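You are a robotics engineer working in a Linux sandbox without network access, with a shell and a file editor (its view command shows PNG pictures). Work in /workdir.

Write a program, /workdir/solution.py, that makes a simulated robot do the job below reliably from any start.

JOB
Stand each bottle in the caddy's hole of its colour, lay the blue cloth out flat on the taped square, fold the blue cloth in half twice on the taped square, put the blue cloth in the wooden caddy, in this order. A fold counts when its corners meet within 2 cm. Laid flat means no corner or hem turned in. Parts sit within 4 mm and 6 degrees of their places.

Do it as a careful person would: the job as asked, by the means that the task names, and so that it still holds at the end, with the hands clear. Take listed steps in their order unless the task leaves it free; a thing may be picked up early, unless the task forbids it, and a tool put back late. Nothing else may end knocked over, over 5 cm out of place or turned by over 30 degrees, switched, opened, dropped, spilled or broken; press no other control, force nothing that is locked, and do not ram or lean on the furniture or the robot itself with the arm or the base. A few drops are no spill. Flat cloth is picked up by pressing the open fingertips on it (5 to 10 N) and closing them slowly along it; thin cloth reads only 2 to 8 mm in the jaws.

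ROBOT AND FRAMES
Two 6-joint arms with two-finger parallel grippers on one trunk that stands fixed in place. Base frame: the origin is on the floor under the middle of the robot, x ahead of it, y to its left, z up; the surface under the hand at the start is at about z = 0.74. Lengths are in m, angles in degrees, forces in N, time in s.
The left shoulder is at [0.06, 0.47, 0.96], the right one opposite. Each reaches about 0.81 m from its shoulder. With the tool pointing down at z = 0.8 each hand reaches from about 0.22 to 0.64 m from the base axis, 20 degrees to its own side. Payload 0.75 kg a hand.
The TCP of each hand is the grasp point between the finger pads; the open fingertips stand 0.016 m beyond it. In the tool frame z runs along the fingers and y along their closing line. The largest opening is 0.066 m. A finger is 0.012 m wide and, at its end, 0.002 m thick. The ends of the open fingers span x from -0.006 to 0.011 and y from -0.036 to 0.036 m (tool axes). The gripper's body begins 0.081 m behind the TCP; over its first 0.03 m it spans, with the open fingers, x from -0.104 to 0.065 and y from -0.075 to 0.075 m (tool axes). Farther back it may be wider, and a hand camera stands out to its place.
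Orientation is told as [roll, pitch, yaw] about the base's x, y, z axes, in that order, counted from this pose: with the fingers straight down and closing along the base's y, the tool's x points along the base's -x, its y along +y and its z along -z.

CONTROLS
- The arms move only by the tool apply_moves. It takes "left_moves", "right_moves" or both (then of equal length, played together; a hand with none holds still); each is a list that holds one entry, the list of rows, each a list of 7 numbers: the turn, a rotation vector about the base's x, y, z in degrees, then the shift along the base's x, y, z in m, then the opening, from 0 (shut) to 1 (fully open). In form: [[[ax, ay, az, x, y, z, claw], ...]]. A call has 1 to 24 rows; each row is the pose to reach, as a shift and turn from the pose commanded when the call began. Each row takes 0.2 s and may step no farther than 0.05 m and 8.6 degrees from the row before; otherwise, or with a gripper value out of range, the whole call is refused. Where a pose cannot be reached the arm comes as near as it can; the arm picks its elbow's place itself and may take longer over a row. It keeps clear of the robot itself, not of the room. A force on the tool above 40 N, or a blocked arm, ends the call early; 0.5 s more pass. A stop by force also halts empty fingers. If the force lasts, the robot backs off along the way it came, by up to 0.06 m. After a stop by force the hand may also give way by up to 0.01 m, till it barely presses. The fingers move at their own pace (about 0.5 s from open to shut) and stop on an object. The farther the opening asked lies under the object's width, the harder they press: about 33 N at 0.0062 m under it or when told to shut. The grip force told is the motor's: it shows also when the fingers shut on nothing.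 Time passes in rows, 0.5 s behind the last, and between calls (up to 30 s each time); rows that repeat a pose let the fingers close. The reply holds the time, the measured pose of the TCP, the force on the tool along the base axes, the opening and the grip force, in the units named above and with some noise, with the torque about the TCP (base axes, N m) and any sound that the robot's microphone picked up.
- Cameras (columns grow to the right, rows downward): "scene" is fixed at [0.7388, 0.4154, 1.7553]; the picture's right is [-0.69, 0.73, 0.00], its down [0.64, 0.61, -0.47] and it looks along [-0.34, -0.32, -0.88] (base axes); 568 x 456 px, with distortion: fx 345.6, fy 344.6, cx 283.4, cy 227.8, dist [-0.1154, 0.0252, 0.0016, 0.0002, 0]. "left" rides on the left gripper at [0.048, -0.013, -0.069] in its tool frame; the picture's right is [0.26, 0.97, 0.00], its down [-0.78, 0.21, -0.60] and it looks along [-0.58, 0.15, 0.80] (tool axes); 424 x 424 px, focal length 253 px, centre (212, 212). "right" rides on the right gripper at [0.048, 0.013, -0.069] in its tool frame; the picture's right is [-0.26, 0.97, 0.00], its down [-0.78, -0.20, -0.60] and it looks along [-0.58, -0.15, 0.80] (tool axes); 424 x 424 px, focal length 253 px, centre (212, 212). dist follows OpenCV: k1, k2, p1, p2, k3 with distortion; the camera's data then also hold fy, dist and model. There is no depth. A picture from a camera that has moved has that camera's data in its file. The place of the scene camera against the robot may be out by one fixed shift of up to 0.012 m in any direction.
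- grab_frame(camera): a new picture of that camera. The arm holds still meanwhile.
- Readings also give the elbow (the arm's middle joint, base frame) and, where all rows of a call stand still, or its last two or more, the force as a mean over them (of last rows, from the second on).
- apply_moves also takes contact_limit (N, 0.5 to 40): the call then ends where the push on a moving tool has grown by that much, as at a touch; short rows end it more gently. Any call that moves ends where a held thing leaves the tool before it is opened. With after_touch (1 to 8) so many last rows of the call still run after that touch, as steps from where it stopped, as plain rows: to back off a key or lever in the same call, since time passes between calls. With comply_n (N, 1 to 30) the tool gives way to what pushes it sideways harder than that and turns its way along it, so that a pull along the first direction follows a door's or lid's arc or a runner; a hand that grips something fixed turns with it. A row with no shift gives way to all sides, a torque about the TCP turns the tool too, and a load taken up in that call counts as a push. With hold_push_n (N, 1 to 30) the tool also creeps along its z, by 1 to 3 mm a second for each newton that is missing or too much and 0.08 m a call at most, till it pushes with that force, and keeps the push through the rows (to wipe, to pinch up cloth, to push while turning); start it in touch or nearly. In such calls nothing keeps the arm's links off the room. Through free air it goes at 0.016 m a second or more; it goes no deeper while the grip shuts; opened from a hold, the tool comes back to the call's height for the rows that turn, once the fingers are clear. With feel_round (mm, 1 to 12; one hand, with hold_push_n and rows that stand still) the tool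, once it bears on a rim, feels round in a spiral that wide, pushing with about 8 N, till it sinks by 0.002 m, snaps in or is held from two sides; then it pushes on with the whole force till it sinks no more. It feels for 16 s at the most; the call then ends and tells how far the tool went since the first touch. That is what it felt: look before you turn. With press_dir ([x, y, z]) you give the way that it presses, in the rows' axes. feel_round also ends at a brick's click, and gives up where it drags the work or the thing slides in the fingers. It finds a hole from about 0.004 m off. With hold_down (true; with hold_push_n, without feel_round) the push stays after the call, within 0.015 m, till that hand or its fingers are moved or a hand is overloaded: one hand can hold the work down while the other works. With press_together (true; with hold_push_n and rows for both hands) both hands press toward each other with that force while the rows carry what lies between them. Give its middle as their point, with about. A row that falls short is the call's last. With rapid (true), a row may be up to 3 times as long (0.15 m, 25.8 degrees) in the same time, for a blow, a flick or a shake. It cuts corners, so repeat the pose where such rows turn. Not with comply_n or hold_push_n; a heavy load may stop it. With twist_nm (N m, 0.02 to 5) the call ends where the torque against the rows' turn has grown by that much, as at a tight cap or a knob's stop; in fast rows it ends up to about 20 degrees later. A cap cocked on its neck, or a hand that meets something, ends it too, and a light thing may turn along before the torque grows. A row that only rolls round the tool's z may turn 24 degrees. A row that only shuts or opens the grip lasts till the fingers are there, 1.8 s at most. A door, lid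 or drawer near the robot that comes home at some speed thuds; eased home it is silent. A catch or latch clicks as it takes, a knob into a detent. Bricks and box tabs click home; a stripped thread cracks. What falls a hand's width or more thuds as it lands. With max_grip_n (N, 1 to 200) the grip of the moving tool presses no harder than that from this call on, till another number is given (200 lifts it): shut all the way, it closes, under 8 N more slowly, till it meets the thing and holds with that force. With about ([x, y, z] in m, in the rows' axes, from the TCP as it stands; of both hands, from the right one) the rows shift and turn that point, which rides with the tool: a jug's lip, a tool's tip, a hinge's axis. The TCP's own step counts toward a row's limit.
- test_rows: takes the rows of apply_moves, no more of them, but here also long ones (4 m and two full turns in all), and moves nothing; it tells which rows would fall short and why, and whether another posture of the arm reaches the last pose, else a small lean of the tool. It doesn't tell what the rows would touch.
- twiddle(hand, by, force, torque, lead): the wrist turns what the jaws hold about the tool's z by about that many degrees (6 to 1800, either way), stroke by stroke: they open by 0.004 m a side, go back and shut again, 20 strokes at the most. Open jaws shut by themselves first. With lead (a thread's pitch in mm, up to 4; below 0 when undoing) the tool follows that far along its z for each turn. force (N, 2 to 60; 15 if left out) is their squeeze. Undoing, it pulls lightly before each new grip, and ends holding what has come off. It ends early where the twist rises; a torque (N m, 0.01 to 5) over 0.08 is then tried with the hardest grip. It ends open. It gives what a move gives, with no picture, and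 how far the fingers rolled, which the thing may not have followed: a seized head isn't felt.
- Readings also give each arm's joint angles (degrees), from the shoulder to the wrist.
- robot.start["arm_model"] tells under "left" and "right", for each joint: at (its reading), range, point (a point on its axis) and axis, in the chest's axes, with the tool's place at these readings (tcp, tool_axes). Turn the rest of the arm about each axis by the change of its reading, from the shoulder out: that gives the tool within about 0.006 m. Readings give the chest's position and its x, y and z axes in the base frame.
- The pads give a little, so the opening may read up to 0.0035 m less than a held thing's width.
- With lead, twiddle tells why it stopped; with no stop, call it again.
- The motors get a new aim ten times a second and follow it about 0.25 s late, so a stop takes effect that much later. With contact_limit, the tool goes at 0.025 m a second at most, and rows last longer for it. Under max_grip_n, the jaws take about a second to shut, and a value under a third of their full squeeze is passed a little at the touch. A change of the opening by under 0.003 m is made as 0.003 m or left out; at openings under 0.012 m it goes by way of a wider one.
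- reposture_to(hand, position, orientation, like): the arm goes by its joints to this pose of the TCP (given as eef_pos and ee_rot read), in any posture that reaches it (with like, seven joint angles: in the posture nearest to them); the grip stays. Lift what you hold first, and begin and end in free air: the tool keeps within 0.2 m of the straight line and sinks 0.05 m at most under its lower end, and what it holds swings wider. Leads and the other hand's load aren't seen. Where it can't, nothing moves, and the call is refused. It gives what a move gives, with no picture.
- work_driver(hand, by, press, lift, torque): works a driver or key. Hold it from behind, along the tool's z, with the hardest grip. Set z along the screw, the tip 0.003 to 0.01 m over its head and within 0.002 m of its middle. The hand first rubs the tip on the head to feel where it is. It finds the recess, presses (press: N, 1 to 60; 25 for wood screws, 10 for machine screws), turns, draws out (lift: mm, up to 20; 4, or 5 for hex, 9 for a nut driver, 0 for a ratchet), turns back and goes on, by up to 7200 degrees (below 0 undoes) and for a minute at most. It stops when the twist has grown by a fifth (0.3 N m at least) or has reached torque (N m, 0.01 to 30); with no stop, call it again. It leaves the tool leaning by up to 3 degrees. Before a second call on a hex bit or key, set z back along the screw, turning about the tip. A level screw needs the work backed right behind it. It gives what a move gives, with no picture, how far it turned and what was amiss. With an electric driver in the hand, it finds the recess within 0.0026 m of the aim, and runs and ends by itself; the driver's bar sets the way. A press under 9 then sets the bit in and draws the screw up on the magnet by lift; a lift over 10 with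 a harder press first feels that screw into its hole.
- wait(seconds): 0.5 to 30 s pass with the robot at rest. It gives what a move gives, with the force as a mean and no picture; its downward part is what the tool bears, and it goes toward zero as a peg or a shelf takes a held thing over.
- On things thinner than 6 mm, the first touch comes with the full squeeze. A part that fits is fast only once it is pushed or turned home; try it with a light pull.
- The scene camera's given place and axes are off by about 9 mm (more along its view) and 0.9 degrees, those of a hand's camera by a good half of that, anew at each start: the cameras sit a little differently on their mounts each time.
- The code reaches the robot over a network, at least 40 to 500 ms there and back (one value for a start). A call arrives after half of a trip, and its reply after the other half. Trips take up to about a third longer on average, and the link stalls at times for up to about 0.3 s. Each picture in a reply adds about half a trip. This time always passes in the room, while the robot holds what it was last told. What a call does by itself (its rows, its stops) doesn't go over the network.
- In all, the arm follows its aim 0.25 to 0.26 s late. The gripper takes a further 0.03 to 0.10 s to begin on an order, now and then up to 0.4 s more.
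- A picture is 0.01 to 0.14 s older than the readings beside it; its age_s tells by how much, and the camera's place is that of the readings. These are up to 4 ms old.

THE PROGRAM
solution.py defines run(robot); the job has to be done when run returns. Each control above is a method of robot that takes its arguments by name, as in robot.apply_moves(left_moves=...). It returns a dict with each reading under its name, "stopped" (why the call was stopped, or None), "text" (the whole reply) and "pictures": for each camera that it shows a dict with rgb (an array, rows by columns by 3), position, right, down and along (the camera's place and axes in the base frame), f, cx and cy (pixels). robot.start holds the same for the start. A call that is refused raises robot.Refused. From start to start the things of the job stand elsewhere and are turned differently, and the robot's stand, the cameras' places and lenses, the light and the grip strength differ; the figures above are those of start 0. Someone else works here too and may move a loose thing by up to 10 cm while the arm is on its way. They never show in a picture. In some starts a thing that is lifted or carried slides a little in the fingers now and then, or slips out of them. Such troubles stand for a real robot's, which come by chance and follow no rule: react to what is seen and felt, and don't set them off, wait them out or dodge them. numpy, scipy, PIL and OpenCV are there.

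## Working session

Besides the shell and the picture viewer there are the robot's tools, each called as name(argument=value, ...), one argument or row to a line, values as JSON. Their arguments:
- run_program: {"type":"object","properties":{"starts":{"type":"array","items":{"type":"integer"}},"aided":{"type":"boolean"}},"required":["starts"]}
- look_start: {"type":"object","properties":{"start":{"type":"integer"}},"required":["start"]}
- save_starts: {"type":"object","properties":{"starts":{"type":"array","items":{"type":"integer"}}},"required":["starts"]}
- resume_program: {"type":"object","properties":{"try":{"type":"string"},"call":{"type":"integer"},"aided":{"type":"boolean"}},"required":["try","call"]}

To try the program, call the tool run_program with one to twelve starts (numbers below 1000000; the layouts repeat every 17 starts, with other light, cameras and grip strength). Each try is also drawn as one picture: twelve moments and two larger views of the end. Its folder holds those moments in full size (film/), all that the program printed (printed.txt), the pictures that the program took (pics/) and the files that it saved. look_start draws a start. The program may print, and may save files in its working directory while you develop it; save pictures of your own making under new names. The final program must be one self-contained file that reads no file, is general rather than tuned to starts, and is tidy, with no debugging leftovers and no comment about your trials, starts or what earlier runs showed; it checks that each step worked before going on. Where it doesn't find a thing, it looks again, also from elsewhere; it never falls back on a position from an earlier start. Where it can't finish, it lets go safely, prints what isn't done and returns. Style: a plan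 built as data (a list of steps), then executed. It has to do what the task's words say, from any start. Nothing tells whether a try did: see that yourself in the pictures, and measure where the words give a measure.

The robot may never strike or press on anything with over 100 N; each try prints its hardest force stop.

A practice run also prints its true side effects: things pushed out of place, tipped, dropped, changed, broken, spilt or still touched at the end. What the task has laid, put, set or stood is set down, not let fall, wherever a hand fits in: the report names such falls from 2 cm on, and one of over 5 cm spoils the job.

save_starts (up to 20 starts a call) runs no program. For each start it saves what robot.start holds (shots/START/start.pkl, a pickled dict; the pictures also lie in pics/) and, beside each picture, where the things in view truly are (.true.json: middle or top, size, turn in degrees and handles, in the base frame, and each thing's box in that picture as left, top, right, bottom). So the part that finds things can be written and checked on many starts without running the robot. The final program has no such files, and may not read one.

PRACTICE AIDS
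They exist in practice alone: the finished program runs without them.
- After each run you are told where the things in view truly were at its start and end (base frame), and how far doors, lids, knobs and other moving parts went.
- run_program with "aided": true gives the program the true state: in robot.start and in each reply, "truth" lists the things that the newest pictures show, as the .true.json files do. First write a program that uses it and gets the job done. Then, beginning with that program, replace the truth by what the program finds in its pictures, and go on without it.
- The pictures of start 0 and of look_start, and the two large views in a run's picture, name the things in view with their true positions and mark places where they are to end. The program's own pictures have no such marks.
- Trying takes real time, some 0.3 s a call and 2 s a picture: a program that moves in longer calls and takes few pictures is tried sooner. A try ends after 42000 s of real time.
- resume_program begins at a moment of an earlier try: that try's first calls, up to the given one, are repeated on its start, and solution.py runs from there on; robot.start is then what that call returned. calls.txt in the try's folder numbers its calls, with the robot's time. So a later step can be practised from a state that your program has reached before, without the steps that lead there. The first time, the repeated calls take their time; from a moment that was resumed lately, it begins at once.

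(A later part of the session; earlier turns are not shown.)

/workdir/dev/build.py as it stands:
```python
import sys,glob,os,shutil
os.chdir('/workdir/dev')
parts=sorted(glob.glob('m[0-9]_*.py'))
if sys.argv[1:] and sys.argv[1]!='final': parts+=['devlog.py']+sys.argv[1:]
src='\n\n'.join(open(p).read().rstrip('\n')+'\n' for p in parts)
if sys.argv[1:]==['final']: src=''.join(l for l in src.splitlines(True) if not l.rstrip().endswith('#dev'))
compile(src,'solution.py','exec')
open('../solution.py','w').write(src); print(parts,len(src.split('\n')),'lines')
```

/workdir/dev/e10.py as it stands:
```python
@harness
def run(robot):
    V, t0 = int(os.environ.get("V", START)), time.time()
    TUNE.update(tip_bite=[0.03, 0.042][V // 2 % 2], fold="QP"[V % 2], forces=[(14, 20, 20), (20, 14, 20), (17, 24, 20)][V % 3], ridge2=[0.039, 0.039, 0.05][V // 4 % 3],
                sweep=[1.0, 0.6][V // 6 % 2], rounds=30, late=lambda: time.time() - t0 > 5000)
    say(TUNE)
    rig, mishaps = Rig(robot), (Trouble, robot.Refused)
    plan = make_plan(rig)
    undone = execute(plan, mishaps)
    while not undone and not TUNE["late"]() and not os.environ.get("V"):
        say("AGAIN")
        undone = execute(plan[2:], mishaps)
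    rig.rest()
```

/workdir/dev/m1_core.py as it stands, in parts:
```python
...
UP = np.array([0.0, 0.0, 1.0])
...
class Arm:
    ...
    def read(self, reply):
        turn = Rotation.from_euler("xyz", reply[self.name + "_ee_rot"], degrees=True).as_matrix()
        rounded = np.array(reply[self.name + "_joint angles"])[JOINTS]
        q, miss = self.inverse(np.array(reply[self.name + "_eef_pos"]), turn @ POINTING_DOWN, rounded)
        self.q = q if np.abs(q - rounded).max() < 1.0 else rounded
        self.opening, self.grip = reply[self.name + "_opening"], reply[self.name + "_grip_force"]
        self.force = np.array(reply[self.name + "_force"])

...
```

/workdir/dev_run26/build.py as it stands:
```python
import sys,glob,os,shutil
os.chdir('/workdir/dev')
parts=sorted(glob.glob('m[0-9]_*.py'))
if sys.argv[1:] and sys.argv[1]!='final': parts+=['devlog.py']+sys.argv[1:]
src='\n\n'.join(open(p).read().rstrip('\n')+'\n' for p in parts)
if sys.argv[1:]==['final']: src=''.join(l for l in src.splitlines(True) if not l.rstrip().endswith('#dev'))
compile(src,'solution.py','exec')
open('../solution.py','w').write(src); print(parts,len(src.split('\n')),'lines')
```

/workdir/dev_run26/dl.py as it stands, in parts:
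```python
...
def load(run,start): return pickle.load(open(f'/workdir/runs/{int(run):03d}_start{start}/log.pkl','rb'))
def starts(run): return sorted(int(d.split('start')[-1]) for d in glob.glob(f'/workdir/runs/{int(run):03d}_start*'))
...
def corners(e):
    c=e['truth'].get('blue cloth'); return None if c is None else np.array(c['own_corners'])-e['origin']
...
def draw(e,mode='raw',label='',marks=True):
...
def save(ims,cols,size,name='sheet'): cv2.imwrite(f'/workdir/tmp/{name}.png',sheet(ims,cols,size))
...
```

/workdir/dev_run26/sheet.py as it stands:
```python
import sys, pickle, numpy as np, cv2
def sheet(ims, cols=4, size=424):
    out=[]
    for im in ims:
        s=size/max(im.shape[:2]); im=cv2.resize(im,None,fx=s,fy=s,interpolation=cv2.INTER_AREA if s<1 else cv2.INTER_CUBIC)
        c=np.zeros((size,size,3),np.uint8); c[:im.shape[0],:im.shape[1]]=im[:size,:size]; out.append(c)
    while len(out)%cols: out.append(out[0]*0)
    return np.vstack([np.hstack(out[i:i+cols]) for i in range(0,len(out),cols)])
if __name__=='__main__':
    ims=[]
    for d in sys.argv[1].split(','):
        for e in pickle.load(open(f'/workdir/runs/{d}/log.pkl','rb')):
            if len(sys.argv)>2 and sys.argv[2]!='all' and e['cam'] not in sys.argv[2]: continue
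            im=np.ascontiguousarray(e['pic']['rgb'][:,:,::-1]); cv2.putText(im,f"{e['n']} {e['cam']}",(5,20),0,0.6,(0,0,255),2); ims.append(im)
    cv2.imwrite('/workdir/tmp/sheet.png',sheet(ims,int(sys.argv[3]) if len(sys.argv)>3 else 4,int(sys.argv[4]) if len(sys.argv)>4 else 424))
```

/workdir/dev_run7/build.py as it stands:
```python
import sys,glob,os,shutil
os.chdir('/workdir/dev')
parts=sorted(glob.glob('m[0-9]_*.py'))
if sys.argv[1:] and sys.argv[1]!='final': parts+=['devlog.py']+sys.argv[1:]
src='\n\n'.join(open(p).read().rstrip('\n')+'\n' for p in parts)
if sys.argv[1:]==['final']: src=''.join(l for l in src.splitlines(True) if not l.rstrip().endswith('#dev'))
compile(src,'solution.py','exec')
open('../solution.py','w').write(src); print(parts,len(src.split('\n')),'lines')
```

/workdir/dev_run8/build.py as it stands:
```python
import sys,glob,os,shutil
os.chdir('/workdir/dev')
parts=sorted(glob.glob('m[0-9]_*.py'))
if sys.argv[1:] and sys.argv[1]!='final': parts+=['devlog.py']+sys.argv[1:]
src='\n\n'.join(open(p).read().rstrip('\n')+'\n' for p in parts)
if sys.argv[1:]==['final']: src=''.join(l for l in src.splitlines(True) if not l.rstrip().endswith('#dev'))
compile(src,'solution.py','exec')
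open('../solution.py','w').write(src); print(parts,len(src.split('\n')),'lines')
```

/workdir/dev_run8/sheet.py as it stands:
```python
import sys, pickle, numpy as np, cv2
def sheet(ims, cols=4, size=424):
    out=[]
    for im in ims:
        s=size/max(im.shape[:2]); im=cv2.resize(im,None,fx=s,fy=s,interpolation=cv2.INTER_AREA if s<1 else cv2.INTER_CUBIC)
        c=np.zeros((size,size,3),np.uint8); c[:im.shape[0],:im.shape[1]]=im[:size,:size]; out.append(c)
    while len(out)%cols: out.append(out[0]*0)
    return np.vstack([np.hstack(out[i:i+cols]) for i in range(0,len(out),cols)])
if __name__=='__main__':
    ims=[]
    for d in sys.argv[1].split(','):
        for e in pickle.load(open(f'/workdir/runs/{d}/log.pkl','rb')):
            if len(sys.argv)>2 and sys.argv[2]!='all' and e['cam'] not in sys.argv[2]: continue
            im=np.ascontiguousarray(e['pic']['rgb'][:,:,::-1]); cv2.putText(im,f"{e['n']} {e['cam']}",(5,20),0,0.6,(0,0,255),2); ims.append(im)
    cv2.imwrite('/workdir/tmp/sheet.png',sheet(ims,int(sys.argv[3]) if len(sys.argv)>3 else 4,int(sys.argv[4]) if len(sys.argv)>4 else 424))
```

View /workdir/tmp/sheet.png

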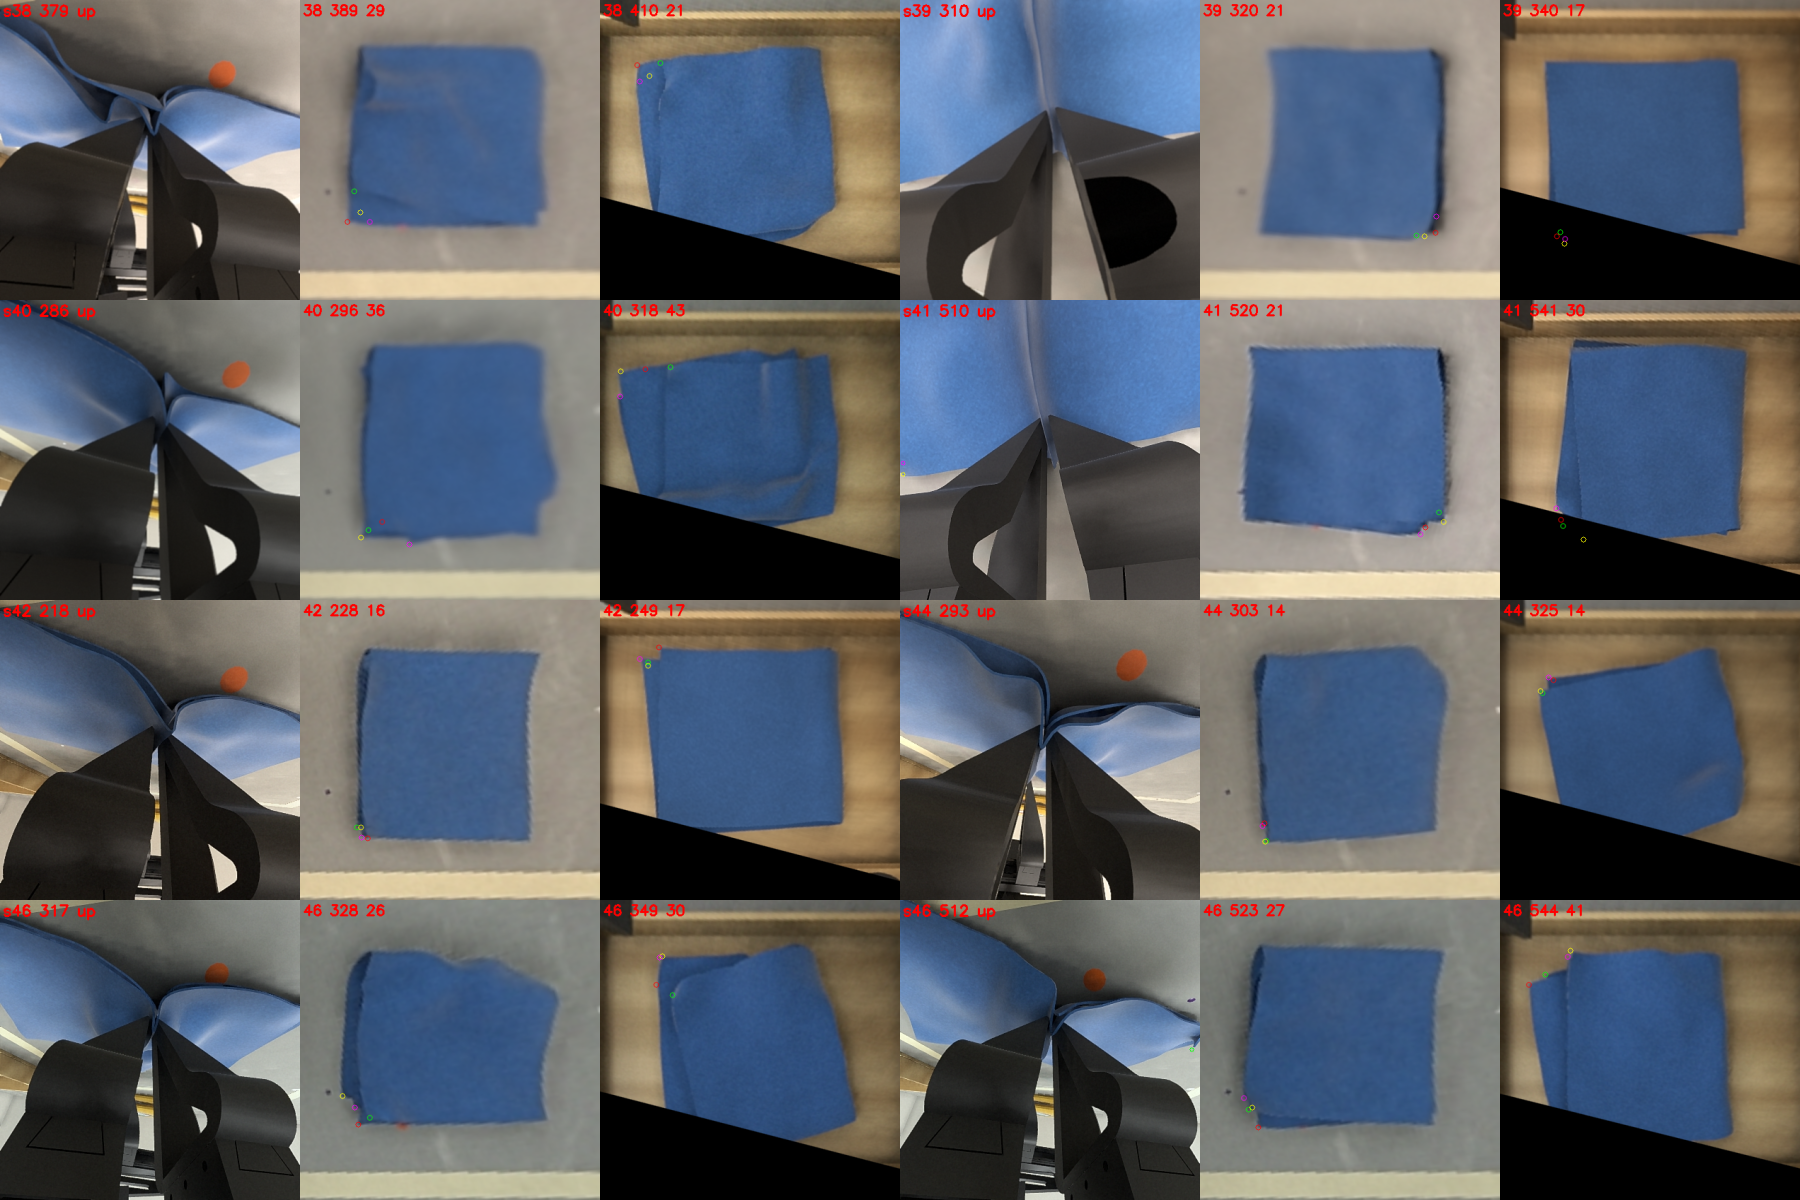

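```bash
cd /workdir/dev && cat > t58.py <<'E'
"""stow: corner spread (xy max, 3d max) at survey, up, hang, set, end; pictures"""
from dl import *
import re
run=sys.argv[1]; ims=[]
for s in starts(run):
    f=f'/workdir/runs/{int(run):03d}_start{s}'
    if not os.path.exists(f+'/log.pkl'): continue
    T=open(f+'/out.txt').read(); ms=list(re.finditer(r'\[(\d+) t=[0-9.]+\] STOW',T))
    if not ms: continue
    L=load(run,s)
    for m in ms:
        n=int(m.group(1)); row=[]; op=re.search(r'shut.*? op ([0-9.]+)',T[m.end():]); op=op and op.group(1)
        seq=[[e for e in L if e['n']<=n][-1]]
        for tag in ('up','hangr','off','end'):
            seq+=[e for e in L if e['tag']==tag and n<e['n']<n+30][:1]
        for e in seq:
            c=corners(e); row.append(f"{e['tag']} {cdist(c[:,:2],c[:,:2]).max()*1000:.0f}/{cdist(c,c).max()*1000:.0f}")
            if e['tag'] in('up','hangr') and len(sys.argv)>2: ims.append(draw(e,'raw',f's{s}'))
        print(s,n,'op',op,' | '.join(row))
if ims: save(ims,int(sys.argv[2]),int(sys.argv[3]))
E
python3 t58.py 28 6 280
```

```text
38 390 op 7.0 surveyr 28/29 | up 26/28 | hangr 22/23 | off 19/21 | end 19/21
39 320 op 9.1 surveyr 16/21 | up 13/19 | hangr 14/20 | off 9/17 | end 9/17
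40 297 op 2.0 surveyr 36/36 | up 50/50 | hangr 47/48 | off 43/43 | end 43/43
41 520 op 4.4 surveyr 21/21 | up 24/24 | hangr 29/29 | off 30/30 | end 30/30
42 229 op 11.8 surveyr 8/16 | up 9/14 | hangr 13/14 | off 16/17 | end 16/17
44 304 op 8.0 surveyr 14/14 | up 14/15 | hangr 13/14 | off 13/14 | end 13/14
46 329 op 3.9 surveyr 26/26 | up 31/31 | hangr 28/28 | off 30/30 | end 30/30
46 524 op 10.9 surveyr 26/27 | up 26/29 | hangr 29/31 | off 38/41 | end 38/41
```

View /workdir/tmp/sheet.png

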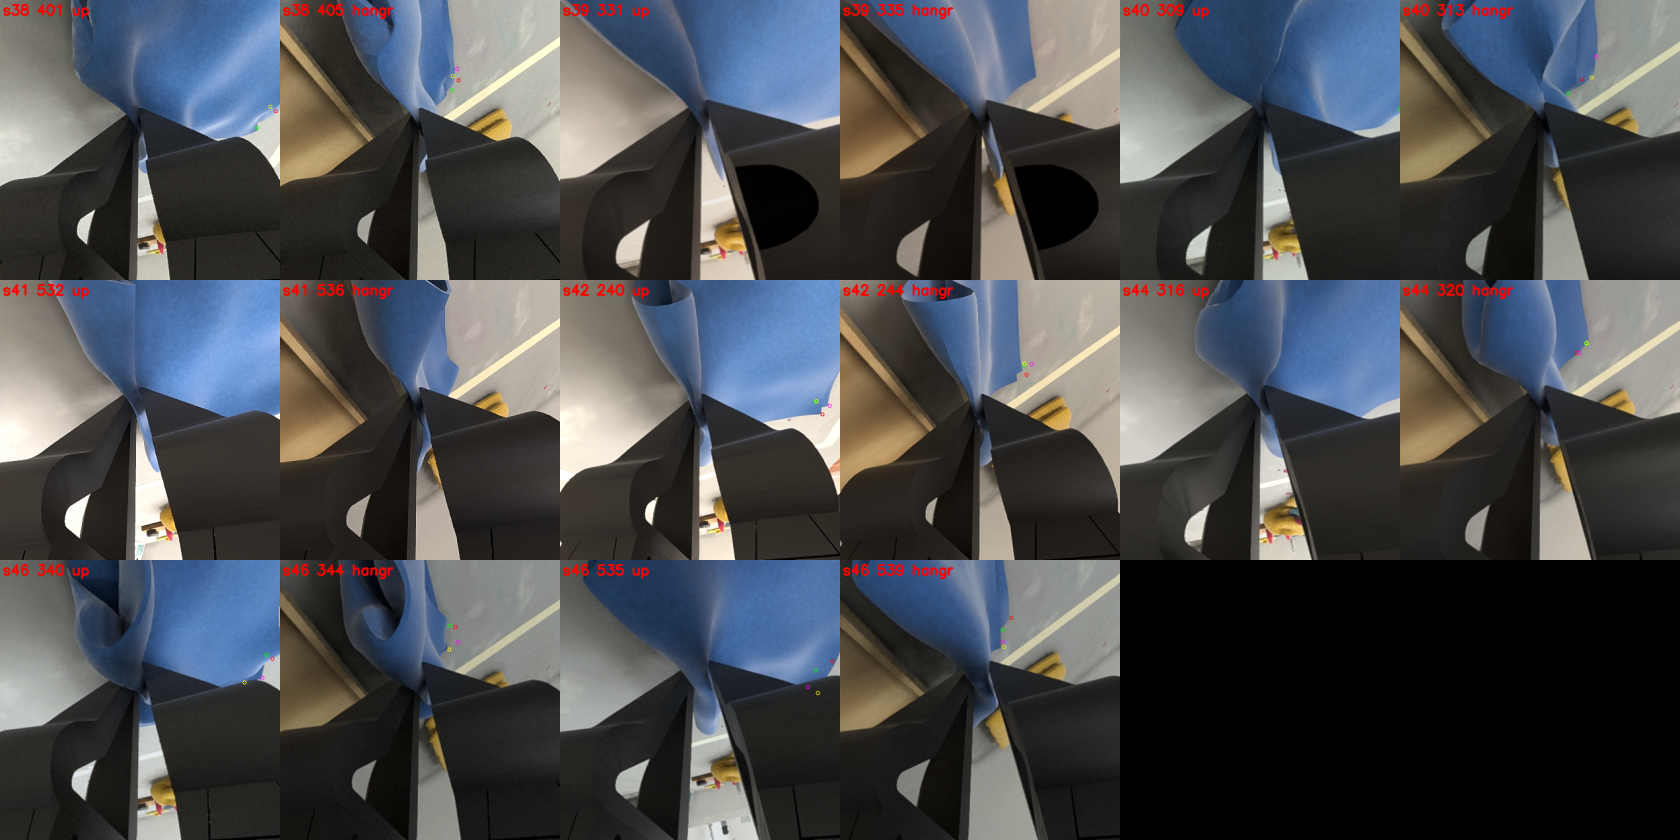

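```bash
cd /workdir/dev && grep -h -B7 "left the tool" ../runs/028_start4[13]/out.txt | grep -vE "press|settle" | cut -c1-230 | head -24; python3 - <<'E'
import re,glob
ims=[]
for f in sorted(glob.glob('/workdir/runs/028_start*/out.txt')):
    L=open(f).read().split('\n'); cur=None
    for l in L:
        if re.search(r'SPREAD|OPEN UP|FOLD|FETCH|STOW',l): cur=l
        if ' shut ' in l and ' op 0.0' in l and ('SPREAD' in cur or 'OPEN' in cur): print(f.split('/')[-2][-2:],cur.split('] ',1)[1][:32],'|',l[:120])
E
```

```text
[227 t=327.6] SPREAD 16 bite 0.023 sense -1 [array([-0.074,  0.145]), array([-0.097, -0.063])]
[229 t=330.5]    vertex shift left [ 0.1 -0.4]
[230 t=330.5]    vertex shift right [-3.5 -2.7]
[236 t=339.5] STOPPED stopped in row 5 (left hand): the held thing left the tool; the commanded pose is now the measured one
[236 t=339.5]     ['stopped in row 5 (left hand): the held thing left the tool; the commanded pose is now the measured one']
--
[365 t=521.1]   hem 3.0 [ 0.096 -0.125] [0.128 0.117] None
[365 t=521.1] SPREAD 35 bite 0.028 sense -1 [array([-0.137, -0.092]), array([ 0.062, -0.121])]
[367 t=525.0]    edge shift left [0.004]
[368 t=525.0]    edge shift right [0.002]
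[373 t=533.4] STOPPED stopped in row 5 (right hand): the held thing left the tool; the commanded pose is now the measured one
[373 t=533.4]     ['stopped in row 5 (right hand): the held thing left the tool; the commanded pose is now the measured one']
--
[382 t=550.3]   hem 3.0 [-0.15   0.136] [-0.175 -0.108] (0.5, [16, 32])
[382 t=550.3] SPREAD 35 bite 0.023 sense -1 [array([-0.153,  0.101]), array([-0.171, -0.073])]
[384 t=553.2]    edge shift left [-0.004]
[385 t=553.2]    edge shift right [0.001]
[390 t=560.6] STOPPED stopped in row 5 (left hand): the held thing left the tool; the commanded pose is now the measured one
[390 t=560.6]     ['stopped in row 5 (left hand): the held thing left the tool; the commanded pose is now the measured one']
[392 t=564.3]    shut left lean 16 op 2.6 grip 17.5 off [ 0.9 -0.3  0.4] slid [-1.3  0.5] F 11.4 4.7
[392 t=564.3]    shut right lean 32 op 11.8 grip 14.3 off [ 0.4 -0.6  2.9] slid [1.8 2.1] F 8.9 12.0
[394 t=565.5]    hold left op 2.6 grip 17.4 corners at [29, 239, 326, 210]
[395 t=565.5]    hold right op 11.8 grip 14.5 corners at [196, 318, 253, 40]
[397 t=569.7]    stretch 0.177 0.175 [[2.1, -10.2, 2.1], [3.0, 8.0, 1.1]] [0.0026, 0.0118]
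36 SPREAD 35 bite 0.028 sense 1 [ar | [513 t=819.8]    shut left lean 24 op 0.0 grip 25.9 off [0.2 0.2 2.3] slid [-1.4 -2.1] F 9.8 8.5
39 SPREAD 16 bite 0.023 sense -1 [a | [235 t=398.1]    shut right lean 16 op 0.0 grip 3.7 off [1.1 0.9 1.2] slid [0.5 1.3] F 12.9 11.1
40 OPEN UP right [ 0.036 -0.046] 1. | [155 t=239.6]    shut right lean 8 op 0.0 grip 20.5 off [1.9 1.7 2.9] slid [0.9 2. ] F 8.1 8.2
41 SPREAD 16 bite 0.023 sense -1 [a | [238 t=347.0]    shut right lean 16 op 0.0 grip 1.5 off [2.2 1.7 0.5] slid [-3.5 -2.8] F 8.5 -0.3
41 SPREAD 35 bite 0.028 sense -1 [a | [375 t=536.5]    shut left lean 24 op 0.0 grip 9.7 off [-0.1 -0.6 -0. ] slid [2.1 1.8] F 8.5 3.9
41 SPREAD 35 bite 0.028 sense -1 [a | [375 t=536.5]    shut right lean 8 op 0.0 grip 15.2 off [-0.9  0.3 -1. ] slid [ 0.  -0.7] F 12.2 10.3
44 OPEN UP right [0.068 0.003] 1.0 | [178 t=269.1]    shut right lean 24 op 0.0 grip 25.4 off [0.9 0.7 3.3] slid [0.  2.9] F 14.2 12.5
45 SPREAD 16 bite 0.023 sense -1 [a | [406 t=721.7]    shut left lean 16 op 0.0 grip 18.8 off [-1.  -0.5  0.8] slid [ 3.2 -1.8] F 14.7 13.4
46 SPREAD 35 bite 0.023 sense 1 [ar | [227 t=339.0]    shut left lean 24 op 0.0 grip 25.6 off [0.7 0.5 2.2] slid [-0.9 -2.4] F 10.8 8.3
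46 SPREAD 16 bite 0.023 sense 1 [ar | [245 t=365.1]    shut right lean 16 op 0.0 grip 25.4 off [1.8 2.2 0.9] slid [-2.  -1.9] F 9.1 7.7
```

```bash
cd /workdir; ls; ls dev | head -150; wc -l dev/m*.py dev/e10.py dev/build.py
```

```text
dev
dev_run26
dev_run7
dev_run8
pics
runs
shots
solution.py
start0
tmp
build.py
cam.py
devlog.py
dl.py
e1.py
e10.py
e11.py
e2.py
e5.py
e6.py
e7.py
e8.py
e9.py
kin.py
lib0.py
m1_core.py
m2_see_bottles.py
m3_see_cloth.py
m4_bottles.py
m5_cloth.py
m6_plan.py
mock.py
o.sh
old
q.sh
r1.py
r10.py
r1a.py
r2.py
r3.py
r4.py
r5.py
r6.py
r7.py
rq.py
sheet.py
t1.py
t10.py
t11.py
t12.py
t13.py
t14.py
t15.py
t16.py
t17.py
t18.py
t19.py
t2.py
t20.py
t21.py
t22.py
t23.py
t24.py
t25.py
t26.py
t27.py
t28.py
t29.py
t3.py
t30.py
t31.py
t32.py
t33.py
t34.py
t35.py
t36.py
t4.py
t40.py
t41.py
t42.py
t43.py
t44.py
t45.py
t5.py
t50.py
t51.py
t52.py
t53.py
t54.py
t55.py
t56.py
t57.py
t58.py
t6.py
t7.py
t8.py
t9.py
x0.py
   711 dev/m1_core.py
   284 dev/m2_see_bottles.py
   123 dev/m3_see_cloth.py
   207 dev/m4_bottles.py
   529 dev/m5_cloth.py
    63 dev/m6_plan.py
    77 dev/mock.py
    13 dev/e10.py
     8 dev/build.py
  2015 total
```

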